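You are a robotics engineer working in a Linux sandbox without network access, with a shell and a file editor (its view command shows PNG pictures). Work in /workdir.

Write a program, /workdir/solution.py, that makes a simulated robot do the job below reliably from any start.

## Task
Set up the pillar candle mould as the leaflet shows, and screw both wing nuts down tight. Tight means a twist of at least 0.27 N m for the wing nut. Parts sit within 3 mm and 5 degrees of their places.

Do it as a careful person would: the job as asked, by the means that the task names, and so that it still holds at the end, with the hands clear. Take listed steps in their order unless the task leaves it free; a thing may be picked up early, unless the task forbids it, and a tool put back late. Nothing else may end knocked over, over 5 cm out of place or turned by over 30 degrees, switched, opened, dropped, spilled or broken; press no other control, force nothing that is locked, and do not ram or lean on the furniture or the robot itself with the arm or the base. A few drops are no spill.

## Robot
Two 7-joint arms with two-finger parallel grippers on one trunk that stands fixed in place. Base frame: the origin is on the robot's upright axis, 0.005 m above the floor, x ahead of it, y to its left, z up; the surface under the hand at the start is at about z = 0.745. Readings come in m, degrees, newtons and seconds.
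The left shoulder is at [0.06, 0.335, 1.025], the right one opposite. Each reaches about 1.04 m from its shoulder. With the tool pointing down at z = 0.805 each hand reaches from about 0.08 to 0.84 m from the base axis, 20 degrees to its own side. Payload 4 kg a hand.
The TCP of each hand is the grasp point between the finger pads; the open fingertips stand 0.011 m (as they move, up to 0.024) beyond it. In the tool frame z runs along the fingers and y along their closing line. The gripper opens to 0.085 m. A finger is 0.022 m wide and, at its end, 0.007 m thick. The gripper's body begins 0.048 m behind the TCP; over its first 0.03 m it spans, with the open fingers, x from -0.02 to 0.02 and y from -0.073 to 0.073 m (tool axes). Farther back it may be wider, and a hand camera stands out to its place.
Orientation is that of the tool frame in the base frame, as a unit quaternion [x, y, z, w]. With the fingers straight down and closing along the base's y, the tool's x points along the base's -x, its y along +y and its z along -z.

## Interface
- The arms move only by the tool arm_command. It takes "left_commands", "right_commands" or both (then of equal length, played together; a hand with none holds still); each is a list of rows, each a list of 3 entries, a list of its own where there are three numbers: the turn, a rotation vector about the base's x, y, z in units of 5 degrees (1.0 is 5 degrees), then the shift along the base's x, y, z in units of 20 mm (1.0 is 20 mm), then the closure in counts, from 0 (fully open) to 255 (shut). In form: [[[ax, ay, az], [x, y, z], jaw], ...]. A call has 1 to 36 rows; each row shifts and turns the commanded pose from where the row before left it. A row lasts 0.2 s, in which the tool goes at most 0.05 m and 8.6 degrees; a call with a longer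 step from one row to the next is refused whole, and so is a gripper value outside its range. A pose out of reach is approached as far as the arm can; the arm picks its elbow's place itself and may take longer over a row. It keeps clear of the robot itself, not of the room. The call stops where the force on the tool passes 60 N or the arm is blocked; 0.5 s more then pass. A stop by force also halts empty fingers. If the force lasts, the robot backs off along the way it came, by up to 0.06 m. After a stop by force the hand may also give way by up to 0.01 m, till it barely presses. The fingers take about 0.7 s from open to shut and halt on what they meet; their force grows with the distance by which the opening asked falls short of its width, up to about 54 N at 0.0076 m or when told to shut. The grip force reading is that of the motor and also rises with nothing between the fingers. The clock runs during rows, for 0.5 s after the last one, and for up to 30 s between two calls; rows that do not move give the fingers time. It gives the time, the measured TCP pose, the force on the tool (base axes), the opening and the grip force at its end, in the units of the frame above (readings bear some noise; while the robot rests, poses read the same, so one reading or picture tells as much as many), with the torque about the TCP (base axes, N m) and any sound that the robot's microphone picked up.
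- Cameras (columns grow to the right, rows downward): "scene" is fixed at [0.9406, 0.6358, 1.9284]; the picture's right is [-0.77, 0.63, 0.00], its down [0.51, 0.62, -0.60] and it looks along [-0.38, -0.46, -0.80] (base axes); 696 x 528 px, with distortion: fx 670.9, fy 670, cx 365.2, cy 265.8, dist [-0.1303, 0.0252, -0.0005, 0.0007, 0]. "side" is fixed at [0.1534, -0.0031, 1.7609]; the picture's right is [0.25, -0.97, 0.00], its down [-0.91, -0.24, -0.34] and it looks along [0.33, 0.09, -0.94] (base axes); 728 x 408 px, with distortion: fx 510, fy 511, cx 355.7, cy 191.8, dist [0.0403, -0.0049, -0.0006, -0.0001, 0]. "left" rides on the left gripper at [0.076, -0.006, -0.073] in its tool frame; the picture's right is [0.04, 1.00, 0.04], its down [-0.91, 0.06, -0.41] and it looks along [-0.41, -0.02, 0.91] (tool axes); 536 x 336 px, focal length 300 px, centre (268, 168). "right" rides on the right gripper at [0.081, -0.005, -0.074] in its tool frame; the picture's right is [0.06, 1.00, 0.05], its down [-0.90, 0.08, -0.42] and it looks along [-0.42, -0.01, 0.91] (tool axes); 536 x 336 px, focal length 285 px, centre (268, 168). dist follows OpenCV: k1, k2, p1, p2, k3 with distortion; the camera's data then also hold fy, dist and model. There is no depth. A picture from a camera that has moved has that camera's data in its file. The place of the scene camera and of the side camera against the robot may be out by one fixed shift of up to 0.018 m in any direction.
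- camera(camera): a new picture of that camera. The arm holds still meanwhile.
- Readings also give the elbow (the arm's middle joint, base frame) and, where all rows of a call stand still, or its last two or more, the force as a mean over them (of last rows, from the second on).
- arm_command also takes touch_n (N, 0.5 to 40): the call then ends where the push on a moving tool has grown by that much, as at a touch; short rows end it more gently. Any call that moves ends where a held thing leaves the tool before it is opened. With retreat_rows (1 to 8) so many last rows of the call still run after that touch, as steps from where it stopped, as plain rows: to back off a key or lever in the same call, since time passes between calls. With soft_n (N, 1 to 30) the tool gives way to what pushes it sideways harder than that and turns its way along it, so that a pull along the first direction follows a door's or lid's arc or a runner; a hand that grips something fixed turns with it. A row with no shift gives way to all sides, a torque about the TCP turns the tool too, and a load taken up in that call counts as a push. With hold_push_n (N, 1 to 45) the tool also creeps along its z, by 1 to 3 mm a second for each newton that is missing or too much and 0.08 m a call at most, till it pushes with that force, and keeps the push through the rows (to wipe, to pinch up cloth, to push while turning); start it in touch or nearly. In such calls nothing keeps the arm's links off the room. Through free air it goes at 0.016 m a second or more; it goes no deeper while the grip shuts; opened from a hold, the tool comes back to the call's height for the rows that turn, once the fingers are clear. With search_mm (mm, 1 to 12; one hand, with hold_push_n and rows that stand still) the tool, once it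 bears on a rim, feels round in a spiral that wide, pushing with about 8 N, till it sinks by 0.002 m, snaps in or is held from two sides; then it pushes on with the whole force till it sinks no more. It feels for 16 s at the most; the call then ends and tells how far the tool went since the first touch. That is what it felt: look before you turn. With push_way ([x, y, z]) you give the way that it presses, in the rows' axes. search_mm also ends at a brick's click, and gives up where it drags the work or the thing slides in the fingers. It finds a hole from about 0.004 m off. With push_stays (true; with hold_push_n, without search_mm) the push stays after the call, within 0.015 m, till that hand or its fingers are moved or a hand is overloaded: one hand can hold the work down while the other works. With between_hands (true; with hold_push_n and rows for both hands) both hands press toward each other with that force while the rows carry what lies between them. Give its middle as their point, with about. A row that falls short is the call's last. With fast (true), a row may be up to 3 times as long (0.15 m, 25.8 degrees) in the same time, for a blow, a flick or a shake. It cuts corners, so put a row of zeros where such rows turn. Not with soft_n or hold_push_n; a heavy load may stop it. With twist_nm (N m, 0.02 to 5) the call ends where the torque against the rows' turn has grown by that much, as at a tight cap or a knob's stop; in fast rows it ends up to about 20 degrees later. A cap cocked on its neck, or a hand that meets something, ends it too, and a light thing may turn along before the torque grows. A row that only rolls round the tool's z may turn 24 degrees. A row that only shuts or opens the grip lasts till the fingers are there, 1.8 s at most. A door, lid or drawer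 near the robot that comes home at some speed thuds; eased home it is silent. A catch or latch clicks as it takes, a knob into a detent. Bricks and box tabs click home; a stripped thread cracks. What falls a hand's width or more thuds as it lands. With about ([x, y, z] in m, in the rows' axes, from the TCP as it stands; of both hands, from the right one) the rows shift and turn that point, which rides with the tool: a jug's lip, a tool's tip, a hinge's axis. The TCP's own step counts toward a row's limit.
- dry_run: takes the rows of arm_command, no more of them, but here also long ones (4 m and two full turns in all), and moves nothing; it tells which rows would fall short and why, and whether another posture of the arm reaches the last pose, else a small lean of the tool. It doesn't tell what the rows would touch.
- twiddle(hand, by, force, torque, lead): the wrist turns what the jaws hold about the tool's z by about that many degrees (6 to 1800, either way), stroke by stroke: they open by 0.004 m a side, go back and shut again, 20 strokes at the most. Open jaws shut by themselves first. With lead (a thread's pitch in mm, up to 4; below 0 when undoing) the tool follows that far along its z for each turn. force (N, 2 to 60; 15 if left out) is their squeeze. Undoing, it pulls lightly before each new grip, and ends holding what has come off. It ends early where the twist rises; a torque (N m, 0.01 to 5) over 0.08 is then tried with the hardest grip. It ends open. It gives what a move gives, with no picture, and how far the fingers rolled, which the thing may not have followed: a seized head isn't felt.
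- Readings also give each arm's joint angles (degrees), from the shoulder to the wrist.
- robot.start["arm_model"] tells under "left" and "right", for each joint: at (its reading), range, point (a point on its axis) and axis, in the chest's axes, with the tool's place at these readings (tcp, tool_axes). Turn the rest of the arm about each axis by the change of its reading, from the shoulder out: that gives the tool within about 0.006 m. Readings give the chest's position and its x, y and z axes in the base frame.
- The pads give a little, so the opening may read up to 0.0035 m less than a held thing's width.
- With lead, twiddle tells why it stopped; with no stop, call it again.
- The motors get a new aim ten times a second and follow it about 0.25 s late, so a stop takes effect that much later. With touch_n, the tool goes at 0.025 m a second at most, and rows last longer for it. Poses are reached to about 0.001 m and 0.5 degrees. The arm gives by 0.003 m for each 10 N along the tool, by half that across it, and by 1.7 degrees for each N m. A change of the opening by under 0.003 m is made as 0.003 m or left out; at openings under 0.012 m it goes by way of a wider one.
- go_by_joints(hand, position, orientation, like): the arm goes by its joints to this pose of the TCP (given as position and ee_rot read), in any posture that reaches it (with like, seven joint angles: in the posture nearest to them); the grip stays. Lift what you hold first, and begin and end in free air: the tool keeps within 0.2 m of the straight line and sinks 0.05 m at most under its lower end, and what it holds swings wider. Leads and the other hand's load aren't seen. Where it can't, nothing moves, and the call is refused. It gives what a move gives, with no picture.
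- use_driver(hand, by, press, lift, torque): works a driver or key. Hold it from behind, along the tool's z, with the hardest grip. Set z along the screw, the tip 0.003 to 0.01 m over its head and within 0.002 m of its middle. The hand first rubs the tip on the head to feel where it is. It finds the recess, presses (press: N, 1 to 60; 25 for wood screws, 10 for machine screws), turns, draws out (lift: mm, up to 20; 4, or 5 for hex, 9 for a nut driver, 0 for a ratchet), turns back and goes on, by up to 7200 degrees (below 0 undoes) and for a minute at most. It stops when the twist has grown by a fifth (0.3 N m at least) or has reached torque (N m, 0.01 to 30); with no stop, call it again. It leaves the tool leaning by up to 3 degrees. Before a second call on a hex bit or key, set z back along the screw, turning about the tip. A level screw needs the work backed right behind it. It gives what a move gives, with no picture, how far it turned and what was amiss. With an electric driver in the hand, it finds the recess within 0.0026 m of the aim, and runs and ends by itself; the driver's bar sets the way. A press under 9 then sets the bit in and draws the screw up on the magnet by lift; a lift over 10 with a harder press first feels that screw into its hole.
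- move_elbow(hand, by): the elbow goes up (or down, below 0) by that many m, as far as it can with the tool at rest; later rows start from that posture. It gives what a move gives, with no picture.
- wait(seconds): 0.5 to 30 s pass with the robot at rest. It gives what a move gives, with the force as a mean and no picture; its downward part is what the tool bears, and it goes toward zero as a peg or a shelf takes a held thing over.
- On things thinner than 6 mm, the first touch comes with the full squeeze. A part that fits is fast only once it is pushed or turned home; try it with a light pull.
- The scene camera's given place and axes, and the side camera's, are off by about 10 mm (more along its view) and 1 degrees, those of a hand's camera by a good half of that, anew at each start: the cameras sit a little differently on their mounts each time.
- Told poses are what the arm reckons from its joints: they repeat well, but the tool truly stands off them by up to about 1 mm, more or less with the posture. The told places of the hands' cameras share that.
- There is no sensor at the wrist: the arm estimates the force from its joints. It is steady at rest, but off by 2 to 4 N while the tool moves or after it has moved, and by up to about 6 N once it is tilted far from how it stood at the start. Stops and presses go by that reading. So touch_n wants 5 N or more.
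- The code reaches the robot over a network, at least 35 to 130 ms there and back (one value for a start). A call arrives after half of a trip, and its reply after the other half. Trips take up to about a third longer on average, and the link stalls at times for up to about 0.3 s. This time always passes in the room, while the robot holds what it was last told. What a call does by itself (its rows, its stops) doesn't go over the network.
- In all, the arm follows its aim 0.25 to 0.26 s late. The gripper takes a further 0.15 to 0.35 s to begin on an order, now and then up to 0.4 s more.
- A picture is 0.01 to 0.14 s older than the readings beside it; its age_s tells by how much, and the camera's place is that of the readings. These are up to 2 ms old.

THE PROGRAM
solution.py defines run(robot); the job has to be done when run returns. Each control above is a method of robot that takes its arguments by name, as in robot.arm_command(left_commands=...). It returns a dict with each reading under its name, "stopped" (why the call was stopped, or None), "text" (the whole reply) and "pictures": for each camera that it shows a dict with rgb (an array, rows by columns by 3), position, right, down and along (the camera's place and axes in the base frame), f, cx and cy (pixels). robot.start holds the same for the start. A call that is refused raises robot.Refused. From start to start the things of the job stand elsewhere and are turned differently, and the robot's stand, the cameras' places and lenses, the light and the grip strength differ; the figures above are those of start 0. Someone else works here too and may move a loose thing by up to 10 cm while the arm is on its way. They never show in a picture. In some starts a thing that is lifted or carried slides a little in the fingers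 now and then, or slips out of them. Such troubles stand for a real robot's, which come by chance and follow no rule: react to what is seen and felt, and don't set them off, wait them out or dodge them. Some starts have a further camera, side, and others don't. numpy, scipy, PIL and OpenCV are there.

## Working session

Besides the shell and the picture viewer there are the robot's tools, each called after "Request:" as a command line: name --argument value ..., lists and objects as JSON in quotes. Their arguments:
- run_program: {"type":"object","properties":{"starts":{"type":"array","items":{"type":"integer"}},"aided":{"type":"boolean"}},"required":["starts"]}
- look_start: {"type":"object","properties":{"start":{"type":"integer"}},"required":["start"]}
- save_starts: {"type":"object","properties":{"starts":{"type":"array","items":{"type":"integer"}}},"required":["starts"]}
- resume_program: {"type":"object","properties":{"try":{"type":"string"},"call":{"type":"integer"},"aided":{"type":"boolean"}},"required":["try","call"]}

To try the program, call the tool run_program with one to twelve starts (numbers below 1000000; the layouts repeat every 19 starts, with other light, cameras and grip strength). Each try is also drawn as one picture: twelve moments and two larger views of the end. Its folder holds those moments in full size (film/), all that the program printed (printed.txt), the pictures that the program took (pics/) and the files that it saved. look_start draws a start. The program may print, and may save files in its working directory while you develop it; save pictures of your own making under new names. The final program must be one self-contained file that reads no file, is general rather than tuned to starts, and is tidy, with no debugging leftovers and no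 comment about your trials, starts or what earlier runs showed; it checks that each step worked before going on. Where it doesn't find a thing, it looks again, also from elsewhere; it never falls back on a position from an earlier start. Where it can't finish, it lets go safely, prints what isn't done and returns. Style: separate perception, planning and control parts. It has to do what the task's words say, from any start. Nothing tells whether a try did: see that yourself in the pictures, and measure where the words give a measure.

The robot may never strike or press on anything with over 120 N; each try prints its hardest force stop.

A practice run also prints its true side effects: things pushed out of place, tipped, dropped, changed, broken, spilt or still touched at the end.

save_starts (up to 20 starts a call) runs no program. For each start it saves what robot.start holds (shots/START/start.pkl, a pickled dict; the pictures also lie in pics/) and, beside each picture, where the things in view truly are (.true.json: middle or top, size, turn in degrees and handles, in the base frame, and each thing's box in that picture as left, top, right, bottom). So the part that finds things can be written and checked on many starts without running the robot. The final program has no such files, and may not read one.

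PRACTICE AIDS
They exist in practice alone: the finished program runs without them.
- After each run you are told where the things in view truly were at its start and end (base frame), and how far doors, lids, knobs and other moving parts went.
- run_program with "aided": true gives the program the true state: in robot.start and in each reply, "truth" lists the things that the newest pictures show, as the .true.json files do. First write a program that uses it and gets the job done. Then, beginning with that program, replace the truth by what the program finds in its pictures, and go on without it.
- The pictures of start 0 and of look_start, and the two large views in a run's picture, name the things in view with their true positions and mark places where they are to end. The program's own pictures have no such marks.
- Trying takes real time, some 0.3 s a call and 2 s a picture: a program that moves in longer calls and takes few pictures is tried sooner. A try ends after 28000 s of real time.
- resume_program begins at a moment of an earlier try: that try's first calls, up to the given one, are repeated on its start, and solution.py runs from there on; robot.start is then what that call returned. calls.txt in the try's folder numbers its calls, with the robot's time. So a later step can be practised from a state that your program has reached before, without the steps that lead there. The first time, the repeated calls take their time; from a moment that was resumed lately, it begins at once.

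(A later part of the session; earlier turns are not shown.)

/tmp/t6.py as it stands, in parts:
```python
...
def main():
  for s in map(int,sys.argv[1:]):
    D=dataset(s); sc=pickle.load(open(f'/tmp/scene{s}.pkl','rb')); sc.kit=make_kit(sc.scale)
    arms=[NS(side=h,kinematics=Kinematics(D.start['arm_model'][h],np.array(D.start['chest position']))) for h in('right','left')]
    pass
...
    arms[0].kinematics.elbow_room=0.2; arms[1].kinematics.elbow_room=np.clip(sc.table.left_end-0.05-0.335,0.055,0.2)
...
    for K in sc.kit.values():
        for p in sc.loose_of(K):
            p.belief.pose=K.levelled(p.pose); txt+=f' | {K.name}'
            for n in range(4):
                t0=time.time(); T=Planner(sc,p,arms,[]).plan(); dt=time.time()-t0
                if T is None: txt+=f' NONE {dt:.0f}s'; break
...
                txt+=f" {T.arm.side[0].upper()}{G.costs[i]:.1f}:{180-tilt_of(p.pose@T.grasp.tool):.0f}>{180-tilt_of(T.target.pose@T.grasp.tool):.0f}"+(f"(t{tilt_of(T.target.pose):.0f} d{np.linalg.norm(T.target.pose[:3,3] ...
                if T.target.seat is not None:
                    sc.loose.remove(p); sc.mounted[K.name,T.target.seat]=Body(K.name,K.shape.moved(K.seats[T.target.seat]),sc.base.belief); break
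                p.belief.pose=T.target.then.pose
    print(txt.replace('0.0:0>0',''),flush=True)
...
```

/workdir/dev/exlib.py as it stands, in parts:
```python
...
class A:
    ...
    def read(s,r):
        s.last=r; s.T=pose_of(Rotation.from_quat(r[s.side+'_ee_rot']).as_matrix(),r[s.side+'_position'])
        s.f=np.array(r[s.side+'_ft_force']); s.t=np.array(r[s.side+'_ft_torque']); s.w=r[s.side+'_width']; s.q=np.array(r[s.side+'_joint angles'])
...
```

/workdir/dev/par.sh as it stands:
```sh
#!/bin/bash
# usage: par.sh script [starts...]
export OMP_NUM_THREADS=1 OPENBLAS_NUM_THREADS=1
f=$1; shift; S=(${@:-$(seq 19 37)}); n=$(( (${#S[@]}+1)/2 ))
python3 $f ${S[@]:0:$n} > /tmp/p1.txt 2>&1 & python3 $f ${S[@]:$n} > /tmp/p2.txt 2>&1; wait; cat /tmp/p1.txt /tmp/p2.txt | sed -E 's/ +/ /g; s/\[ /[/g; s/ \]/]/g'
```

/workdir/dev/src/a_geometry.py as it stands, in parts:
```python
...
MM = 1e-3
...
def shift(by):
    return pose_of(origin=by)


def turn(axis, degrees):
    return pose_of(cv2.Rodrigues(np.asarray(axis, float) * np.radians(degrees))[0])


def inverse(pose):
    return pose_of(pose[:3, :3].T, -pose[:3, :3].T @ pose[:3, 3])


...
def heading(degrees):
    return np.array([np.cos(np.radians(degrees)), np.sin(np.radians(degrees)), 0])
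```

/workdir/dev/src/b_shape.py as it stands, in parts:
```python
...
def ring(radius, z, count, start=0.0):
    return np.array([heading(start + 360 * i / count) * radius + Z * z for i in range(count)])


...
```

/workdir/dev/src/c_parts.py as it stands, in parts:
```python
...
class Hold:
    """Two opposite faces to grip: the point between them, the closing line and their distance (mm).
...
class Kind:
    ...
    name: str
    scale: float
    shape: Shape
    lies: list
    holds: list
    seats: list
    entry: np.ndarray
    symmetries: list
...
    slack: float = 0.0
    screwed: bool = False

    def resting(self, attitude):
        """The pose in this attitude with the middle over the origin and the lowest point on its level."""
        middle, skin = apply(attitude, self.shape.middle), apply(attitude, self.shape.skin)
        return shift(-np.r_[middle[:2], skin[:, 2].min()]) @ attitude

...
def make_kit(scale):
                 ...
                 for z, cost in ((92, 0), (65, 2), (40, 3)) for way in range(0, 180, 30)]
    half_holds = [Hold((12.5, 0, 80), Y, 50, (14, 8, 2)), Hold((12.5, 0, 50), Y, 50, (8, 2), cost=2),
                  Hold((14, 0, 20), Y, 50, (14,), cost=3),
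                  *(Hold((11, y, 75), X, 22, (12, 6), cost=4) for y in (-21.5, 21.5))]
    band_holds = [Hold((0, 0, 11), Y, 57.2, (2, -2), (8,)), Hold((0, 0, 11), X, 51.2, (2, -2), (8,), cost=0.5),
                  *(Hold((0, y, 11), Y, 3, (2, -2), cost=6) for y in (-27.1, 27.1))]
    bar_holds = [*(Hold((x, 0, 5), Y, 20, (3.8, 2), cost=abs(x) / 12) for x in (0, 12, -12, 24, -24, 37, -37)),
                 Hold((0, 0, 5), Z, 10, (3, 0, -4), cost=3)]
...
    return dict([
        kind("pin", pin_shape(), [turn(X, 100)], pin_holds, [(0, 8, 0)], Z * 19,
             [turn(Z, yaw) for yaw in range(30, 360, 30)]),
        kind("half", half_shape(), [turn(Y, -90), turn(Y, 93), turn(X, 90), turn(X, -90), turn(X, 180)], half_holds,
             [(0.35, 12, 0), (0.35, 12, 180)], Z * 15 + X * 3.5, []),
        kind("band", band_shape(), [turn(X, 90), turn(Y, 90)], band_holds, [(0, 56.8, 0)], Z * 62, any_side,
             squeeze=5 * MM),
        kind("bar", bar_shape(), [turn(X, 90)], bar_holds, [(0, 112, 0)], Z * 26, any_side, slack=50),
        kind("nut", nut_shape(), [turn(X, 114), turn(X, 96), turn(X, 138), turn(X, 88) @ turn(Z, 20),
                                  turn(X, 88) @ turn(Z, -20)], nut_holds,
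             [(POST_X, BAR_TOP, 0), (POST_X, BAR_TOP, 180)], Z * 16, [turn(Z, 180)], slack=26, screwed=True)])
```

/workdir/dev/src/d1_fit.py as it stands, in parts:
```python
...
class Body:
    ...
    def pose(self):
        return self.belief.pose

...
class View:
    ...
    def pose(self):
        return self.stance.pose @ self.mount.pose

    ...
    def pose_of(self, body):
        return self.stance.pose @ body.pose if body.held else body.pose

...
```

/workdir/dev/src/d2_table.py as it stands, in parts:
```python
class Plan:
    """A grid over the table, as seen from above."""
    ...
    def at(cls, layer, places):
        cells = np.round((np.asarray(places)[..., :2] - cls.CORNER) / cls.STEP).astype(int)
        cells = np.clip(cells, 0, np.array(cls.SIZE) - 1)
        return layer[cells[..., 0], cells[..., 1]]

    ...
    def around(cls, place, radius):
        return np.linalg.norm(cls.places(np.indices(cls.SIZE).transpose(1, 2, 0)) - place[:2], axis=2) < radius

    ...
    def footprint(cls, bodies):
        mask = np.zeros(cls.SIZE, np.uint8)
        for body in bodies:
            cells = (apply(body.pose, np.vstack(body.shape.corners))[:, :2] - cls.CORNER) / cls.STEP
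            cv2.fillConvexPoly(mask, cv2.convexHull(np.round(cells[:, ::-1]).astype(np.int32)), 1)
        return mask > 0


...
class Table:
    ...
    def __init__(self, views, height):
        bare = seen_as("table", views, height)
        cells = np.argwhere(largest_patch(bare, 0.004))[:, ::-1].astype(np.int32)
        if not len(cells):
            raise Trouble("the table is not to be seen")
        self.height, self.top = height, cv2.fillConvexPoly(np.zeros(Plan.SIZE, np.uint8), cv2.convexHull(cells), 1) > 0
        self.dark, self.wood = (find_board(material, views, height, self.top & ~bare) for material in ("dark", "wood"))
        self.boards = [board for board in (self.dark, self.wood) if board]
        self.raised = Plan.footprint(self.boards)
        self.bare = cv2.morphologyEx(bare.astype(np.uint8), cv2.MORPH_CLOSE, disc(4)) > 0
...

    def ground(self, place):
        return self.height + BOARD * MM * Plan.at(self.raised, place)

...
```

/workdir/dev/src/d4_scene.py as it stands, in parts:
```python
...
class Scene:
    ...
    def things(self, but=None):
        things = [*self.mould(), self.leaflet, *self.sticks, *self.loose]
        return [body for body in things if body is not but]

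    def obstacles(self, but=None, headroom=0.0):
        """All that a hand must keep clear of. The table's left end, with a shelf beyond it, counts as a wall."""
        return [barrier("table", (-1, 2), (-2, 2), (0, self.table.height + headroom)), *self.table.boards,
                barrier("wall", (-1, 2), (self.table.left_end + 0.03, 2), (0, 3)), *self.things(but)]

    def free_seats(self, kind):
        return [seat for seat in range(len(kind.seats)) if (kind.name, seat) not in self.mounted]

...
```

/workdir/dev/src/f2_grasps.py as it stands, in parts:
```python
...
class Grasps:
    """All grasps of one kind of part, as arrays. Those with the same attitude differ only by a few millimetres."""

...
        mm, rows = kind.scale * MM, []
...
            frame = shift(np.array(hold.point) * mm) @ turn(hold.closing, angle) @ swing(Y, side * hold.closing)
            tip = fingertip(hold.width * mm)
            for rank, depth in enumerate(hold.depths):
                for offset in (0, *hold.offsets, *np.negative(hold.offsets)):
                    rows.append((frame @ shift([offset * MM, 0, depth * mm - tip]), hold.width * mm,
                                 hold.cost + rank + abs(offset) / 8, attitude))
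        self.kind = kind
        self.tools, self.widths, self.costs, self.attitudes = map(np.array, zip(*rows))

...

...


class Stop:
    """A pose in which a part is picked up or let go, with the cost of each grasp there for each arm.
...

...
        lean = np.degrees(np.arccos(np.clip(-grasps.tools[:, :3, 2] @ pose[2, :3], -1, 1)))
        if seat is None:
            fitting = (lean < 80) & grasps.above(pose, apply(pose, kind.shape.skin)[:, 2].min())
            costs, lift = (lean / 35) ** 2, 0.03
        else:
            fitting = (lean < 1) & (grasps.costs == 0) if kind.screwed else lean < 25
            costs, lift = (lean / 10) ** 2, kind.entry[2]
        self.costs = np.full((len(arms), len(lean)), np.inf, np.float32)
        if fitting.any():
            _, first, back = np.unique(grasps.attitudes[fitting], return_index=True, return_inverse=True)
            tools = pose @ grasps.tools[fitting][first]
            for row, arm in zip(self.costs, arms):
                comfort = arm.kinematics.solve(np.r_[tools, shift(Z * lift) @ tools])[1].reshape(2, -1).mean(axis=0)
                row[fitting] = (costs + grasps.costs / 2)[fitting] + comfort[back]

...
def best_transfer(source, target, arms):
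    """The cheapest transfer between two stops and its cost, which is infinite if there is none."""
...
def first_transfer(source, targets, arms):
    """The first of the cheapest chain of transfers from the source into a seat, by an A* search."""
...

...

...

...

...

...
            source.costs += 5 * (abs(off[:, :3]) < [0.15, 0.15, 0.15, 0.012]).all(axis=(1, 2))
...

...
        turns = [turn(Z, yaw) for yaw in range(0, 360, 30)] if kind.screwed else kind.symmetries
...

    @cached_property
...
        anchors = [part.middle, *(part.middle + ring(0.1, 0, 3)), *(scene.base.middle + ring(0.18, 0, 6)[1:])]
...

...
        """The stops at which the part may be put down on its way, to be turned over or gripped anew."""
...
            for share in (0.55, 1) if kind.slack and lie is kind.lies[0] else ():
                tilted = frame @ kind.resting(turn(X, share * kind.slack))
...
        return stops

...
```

View /workdir/view/a.png

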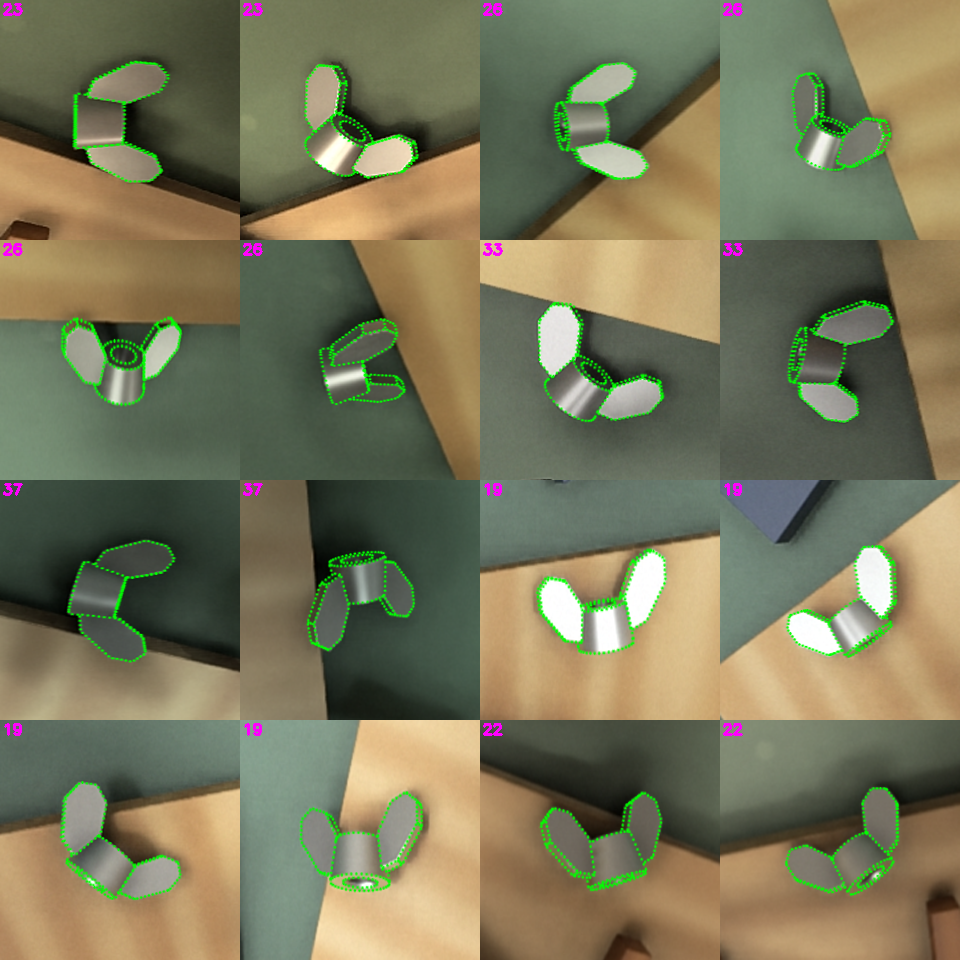

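```bash
cd /workdir && python3 - <<'E'
p='dev/src/c_parts.py'; s=open(p).read()
i=s.index("    nut_holds = ["); j=s.index("    return dict([")
s=s[:i]+"    nut_holds = [Hold((0, 0, 16), X, 39, (10, 3.5, 2.5, 1.7), (4, 6))]\n"+s[j:]
s=s.replace("squeeze: float = 10 * MM","squeeze: float = 1.0").replace("turn(Z, 18),","turn(Z, 20),").replace("turn(Z, -18)]","turn(Z, -20)]")
open(p,'w').write(s)

p='dev/src/d2_table.py'; s=open(p).read()
s=s.replace("self.left_end = Plan.places(np.argwhere(self.top & Plan.around(np.array([0.5, 0.5]), 0.3)))[:, 1].max()",
 "self.left_end = Plan.places(np.median([np.flatnonzero(row)[-1] for row in self.top[:300] if row.any()]))[1]")
open(p,'w').write(s)

p='dev/src/f2_grasps.py'; s=open(p).read()
s=s.replace('''    def __init__(self, kind):
        mm, rows = kind.scale * MM, []
        for attitude, (hold, side, angle) in enumerate(itertools.product(kind.holds, (1, -1), np.arange(0, 360, 7.5))):''','''    def __init__(self, kind, holds):
        mm, rows = kind.scale * MM, []
        for attitude, (hold, side, angle) in enumerate(itertools.product(holds, (1, -1), np.arange(0, 360, 7.5))):''')
s=s.replace('''grasps_of = lru_cache(maxsize=None)(Grasps)


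''','''def pinches(kind, pose):
    """Rough holds all round the part as it lies, which serve to take it out of a tight place."""
    skin = kind.shape.skin / (kind.scale * MM)
    centre = skin.mean(axis=0)
    depth = -((skin - centre) @ pose[2, :3]).min()
    for way in range(0, 180, 6):
        closing = heading(way) @ pose[:3, :3]
        across = (skin - centre) @ closing
        yield Hold(centre + closing * (across.min() + across.max()) / 2, closing, np.ptp(across),
                   (depth - 1.5, depth - 4), (3, 6, 9))


''')
s=s.replace('''    def __init__(self, kind, pose, arms, bodies, seat=None, toll=0.0):
        self.grasps, self.pose, self.bodies, self.seat, self.toll = grasps_of(kind), pose, bodies, seat, toll
        self.then, self.checked = self, set()
        grasps = self.grasps
''','''    def __init__(self, grasps, pose, arms, bodies, seat=None, toll=0.0):
        self.grasps, self.pose, self.bodies, self.seat, self.toll = grasps, pose, bodies, seat, toll
        self.then, self.checked, kind = self, set(), grasps.kind
''')
s=s[:s.index("def free_spots")]+'''class Planner:
    """Chooses the next transfer of one part. Tool poses like those at which a pick has failed are shunned."""

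    def __init__(self, scene, part, arms, failed):
        self.scene, self.part, self.arms, self.failed = scene, part, arms, failed
        self.kind, self.bodies = scene.kit[part.kind], scene.obstacles(part)

    def plan(self):
        grasps = Grasps(self.kind, self.kind.holds)
        source, seats = self._source(grasps), self._seats(grasps)
        return (first_transfer(source, seats, self.arms)
                or first_transfer(source, seats + self._rests(grasps), self.arms) or self._pull_clear())

    def _stop(self, grasps, pose, **traits):
        return Stop(grasps, pose, self.arms, self.bodies, **traits)

    def _source(self, grasps):
        source = self._stop(grasps, self.part.pose)
        for tool in self.failed:
            off = inverse(tool) @ self.part.pose @ grasps.tools - np.eye(4)
            source.costs += 5 * (abs(off[:, :3]) < [0.15, 0.15, 0.15, 0.012]).all(axis=(1, 2))
        return source

    def _seats(self, grasps):
        kind = self.kind
        turns = [turn(Z, yaw) for yaw in range(0, 360, 30)] if kind.screwed else kind.symmetries
        return [self._stop(grasps, self.scene.base.pose @ kind.seats[seat] @ same, seat=seat)
                for seat in self.scene.free_seats(kind) for same in turns]

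    @cached_property
    def _spots(self):
        """A few level places with room for the part, near it and around the mould, each with its toll."""
        scene, part, table = self.scene, self.part, self.scene.table
        free = (ndimage.distance_transform_edt(table.top) * Plan.STEP > 0.04) & ~Plan.footprint(scene.things(part))
        room = sum(ndimage.distance_transform_edt(level & free) for level in (table.raised, table.bare & ~table.raised))
        room = np.minimum(room * Plan.STEP - part.shape.radius, 0.04)
        places = Plan.places(np.argwhere(room > 0.015)[::7])
        spots = np.c_[places, table.ground(places)]
        tolls = 8 + 10 * np.linalg.norm(spots - part.middle, axis=1) - 60 * Plan.at(room, places)
        anchors = [part.middle, *(part.middle + ring(0.1, 0, 3)), *(scene.base.middle + ring(0.18, 0, 6)[1:])]
        chosen = {(40 * np.linalg.norm(places - anchor[:2], axis=1) + tolls).argmin() for anchor in anchors if len(spots)}
        return [(spots[i], tolls[i]) for i in sorted(chosen)]

    def _rests(self, grasps):
        """The stops at which the part may be put down on its way, to be turned over or gripped anew."""
        kind, stops = self.kind, []
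        for (spot, toll), yaw, lie in itertools.product(self._spots, range(0, 360, 30), kind.lies[:2]):
            frame = shift(spot) @ turn(Z, yaw)
            rest = self._stop(grasps, frame @ kind.resting(lie), toll=toll)
            stops.append(rest)
            for share in (0.55, 1) if kind.slack and lie is kind.lies[0] else ():
                tilted = frame @ kind.resting(turn(X, share * kind.slack))
                stops.append(self._stop(grasps, tilted, toll=toll + 1.5 * share ** 2))
                stops[-1].then = rest
        return stops

    def _pull_clear(self):
        grasps = Grasps(self.kind, pinches(self.kind, self.part.pose))
        source, lying = self._source(grasps), self.kind.resting(pose_of(self.part.pose[:3, :3]))
        options = [best_transfer(source, self._stop(grasps, shift(spot) @ lying, toll=toll), self.arms)
                   for spot, toll in self._spots]
        transfer, cost = min(options, key=lambda option: option[1], default=(None, np.inf))
        return transfer if np.isfinite(cost) else None


'''
open(p,'w').write(s)
s=open('/tmp/t6.py').read()
s=s.replace("ends=[Plan.places([0,np.flatnonzero(sc.table.top[int((x-0.15)/0.002)]).max()])[1] for x in (0.4,0.5,0.7)]","pass").replace("sc.table.left_end=ends[1]","sc.table.left_end=Plan.places(np.median([np.flatnonzero(row)[-1] for row in sc.table.top[:300] if row.any()]))[1]").replace("txt=f'{s} '","txt=f'{s} {sc.table.left_end:.2f}'")
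s=s.replace("plan_transfer(sc,p,arms,sc.obstacles(p))","Planner(sc,p,arms,[]).plan()").replace("G=grasps_of(K); i=np.flatnonzero((G.tools==T.grasp.tool).all(axis=(1,2)))[0]","G=T.target.grasps; i=np.flatnonzero((G.tools==T.grasp.tool).all(axis=(1,2)))[0]; txt+=' PINCH'*(len(G.costs)>20000)")
open('/tmp/t6.py','w').write(s)
E
time dev/par.sh /tmp/t6.py | sed -E 's/\| (pin|half|band) [LR] //g; s/\| bar R(1.0:0>0)? //'
```

```text
19 0.58 | nut R1.5:23>6(t114 d43 2s) L2.8:32>57(t26 d5 1s) R | nut R1.5:11>2(t114 d107 2s) R2.8:32>57(t26 d5 1s) R
20 0.52 | nut L3.8:39>61(t14 d6 1s) R | nut R2.8:25>64(t26 d102 1s) R
21 0.75 | nut L2.8:36>49(t26 d30 1s) L | nut R2.8:23>64(t26 d26 1s) R
22 0.48 | nut R2.8:26>64(t26 d19 1s) R | nut R1.8:11>14(t114 d66 2s) R3.8:39>49(t26 d40 1s) R
23 0.59 | bar R2.0:7>0 | nut R2.8:31>57(t26 d42 1s) R | nut PINCH R0.0:1>1(t93 d62 9s) PINCH R0.0:1>1(t93 d11 3s) PINCH R0.0:1>1(t93 d11 3s) PINCH R0.0:1>1(t93 d11 3s)
24 0.73 | bar L3.0:15>15 | nut R3.8:32>57(t26 d13 1s) L | nut R2.8:24>64(t26 d229 1s) L
25 0.63 | nut R1.8:29>42(t26 d27 1s) R | nut PINCH R1.1:53>53(t142 d61 13s) L3.8:21>36(t114 d10 1s) R3.8:39>49(t26 d5 1s) L
26 0.54 | half L1.0:8>8(t90 d160 3s) L1.0:30>60(t0 d14 1s) L | nut PINCH R0.0:6>6(t87 d96 10s) PINCH R0.0:2>2(t87 d10 2s) PINCH R0.0:2>2(t87 d10 2s) PINCH R0.0:2>2(t87 d10 2s) | nut PINCH R0.0:3>3(t88 d59 3s) PINCH R0.0:1>1(t88 d10 3s) PINCH R0.0:1>1(t88 d10 2s) PINCH R0.0:1>1(t88 d10 2s)
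27 0.48 | nut L3.8:38>49(t26 d5 1s) R | nut L3.8:39>61(t14 d42 1s) R
28 0.71 | nut L2.8:23>64(t26 d18 1s) L | nut R2.8:30>57(t26 d5 1s) R
29 0.54 | bar R3.1:6>0 | nut R2.8:32>57(t26 d103 1s) R | nut R2.8:18>29(t114 d104 2s) L2.8:32>57(t26 d6 1s) R
30 0.47 | bar R3.0:5>0 | nut R3.8:39>49(t26 d5 1s) R | nut R1.8:38>38(t14 d10 1s) R
31 0.55 | bar R0.0:5>0 | nut R1.8:38>46(t14 d41 1s) R | nut R3.8:39>49(t26 d75 1s) R
32 0.47 | nut R2.8:24>64(t26 d98 1s) R | nut R2.8:24>64(t26 d60 1s) R
33 0.68 | nut L2.0:2>2(t114 d116 3s) L2.8:32>57(t26 d10 1s) L | nut PINCH L(t98 d84 3s) R1.8:45>38(t14 d6 1s) L
34 0.57 | nut R2.8:30>57(t26 d96 1s) R | nut L2.8:30>64(t26 d99 1s) R
35 0.52 | pin L0.0:8>7 | half L0.0:8>7 | nut R3.8:32>57(t26 d102 1s) R | nut R3.8:25>64(t26 d5 1s) R
36 0.54 | nut R0.8:0>0(t0 d71 1s) R | nut PINCH R0.0:2>2(t95 d109 4s) PINCH R0.0:2>2(t95 d11 3s) PINCH R0.0:2>2(t95 d11 3s) PINCH R0.0:2>2(t95 d11 3s)
37 0.58 | band R0.0:14>0 | nut L2.8:24>64(t26 d3 1s) R | nut PINCH R0.0:2>2(t88 d66 4s) PINCH R0.0:1>1(t88 d10 4s) PINCH R0.0:1>1(t88 d10 4s) PINCH R0.0:1>1(t88 d10 4s)
real	1m54.681s
user	3m3.032s
sys	0m2.820s
```

```bash
cd /workdir && python3 - <<'E'
p='dev/src/c_parts.py'; s=open(p).read()
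s=s.replace('''    nut_holds = [Hold((0, 0, 16), X, 39, (10, 3.5, 2.5, 1.7), (4, 6))]
''','''    nut_holds = [Hold((0, 0, 16), X, 39, (10, 3.5, 2.5, 1.7), (4, 6)),
                 *(Hold((0, 0, 16), heading(roll), 38.6, abs(roll) / 3 + np.array([2, 1, 0]), (4,), cost=3)
                   for roll in (-15, -8, 8, 15))]
''')
open(p,'w').write(s)
p='dev/src/f2_grasps.py'; s=open(p).read()
s=s.replace('''    for way in range(0, 180, 6):''','''    for way in range(0, 180, 9):''').replace("(depth - 1.5, depth - 4), (3, 6, 9))","(depth - 1.5, depth / 2, 0), (4, 8))")
s=s.replace("seat=None, toll=0.0):","seat=None, toll=0.0, most_lean=80):").replace("fitting = (lean < 80) &","fitting = (lean < most_lean) &")
s=s.replace('''        options = [best_transfer(source, self._stop(grasps, shift(spot) @ lying, toll=toll), self.arms)''','''        options = [best_transfer(source, self._stop(grasps, shift(spot) @ lying, toll=toll, most_lean=20), self.arms)''')
open(p,'w').write(s)
s=open('/tmp/t6.py').read()
s=s.replace("txt+=f' | {K.name}'","txt+=f' | {K.name}'+(f' r{np.degrees(np.arcsin(p.pose[2,0])):.0f}' if K.screwed else '')")
open('/tmp/t6.py','w').write(s)
E
time dev/par.sh /tmp/t6.py 23 25 26 33 36 37 19 22| sed -E 's/\| (pin|half|band) [LR] //g; s/\| bar R(1.0:0>0)? //'
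```

```text
23 0.59 | bar R2.0:7>0 | nut r0 R2.8:31>57(t26 d42 4s) R | nut r-17 PINCH R0.0:2>2(t93 d62 7s) R5.0:11>58(t26 d6 3s) R
25 0.63 | nut r0 R1.8:29>42(t26 d27 3s) R | nut r-21 PINCH R2.0:1>1(t142 d61 7s) L3.8:21>36(t114 d10 4s) R3.8:39>49(t26 d5 3s) L
26 0.54 | half L1.0:8>8(t90 d160 3s) L1.0:30>60(t0 d14 2s) L | nut r-22 PINCH R0.0:6>6(t87 d96 10s) R4.5:14>50(t26 d7 3s) R | nut r22 PINCH R0.0:1>1(t88 d59 5s) R5.5:22>43(t26 d7 4s) R
33 0.68 | nut r0 L2.0:2>2(t114 d116 5s) L2.8:32>57(t26 d10 3s) L | nut r-1 PINCH L0.0:2>2(t98 d84 4s) R1.8:45>38(t14 d6 3s) L
36 0.54 | nut r-0 R0.8:0>0(t0 d71 4s) R | nut r14 PINCH R0.0:2>2(t95 d109 5s) R5.5:13>58(t26 d6 3s) R
37 0.58 | band R0.0:14>0 | nut r1 L2.8:24>64(t26 d3 3s) R | nut r-22 PINCH R0.0:4>4(t88 d66 5s) R5.5:21>43(t26 d7 3s) R
19 0.58 | nut r1 R1.5:23>6(t114 d43 5s) L2.8:32>57(t26 d5 2s) R | nut r-5 R1.5:11>2(t114 d107 4s) R2.8:32>57(t26 d5 3s) R
22 0.48 | nut r-1 R2.8:26>64(t26 d19 3s) R | nut r11 R1.8:11>14(t114 d66 4s) R3.8:39>49(t26 d40 3s) R
real	1m22.946s
user	2m18.487s
sys	0m0.878s
```

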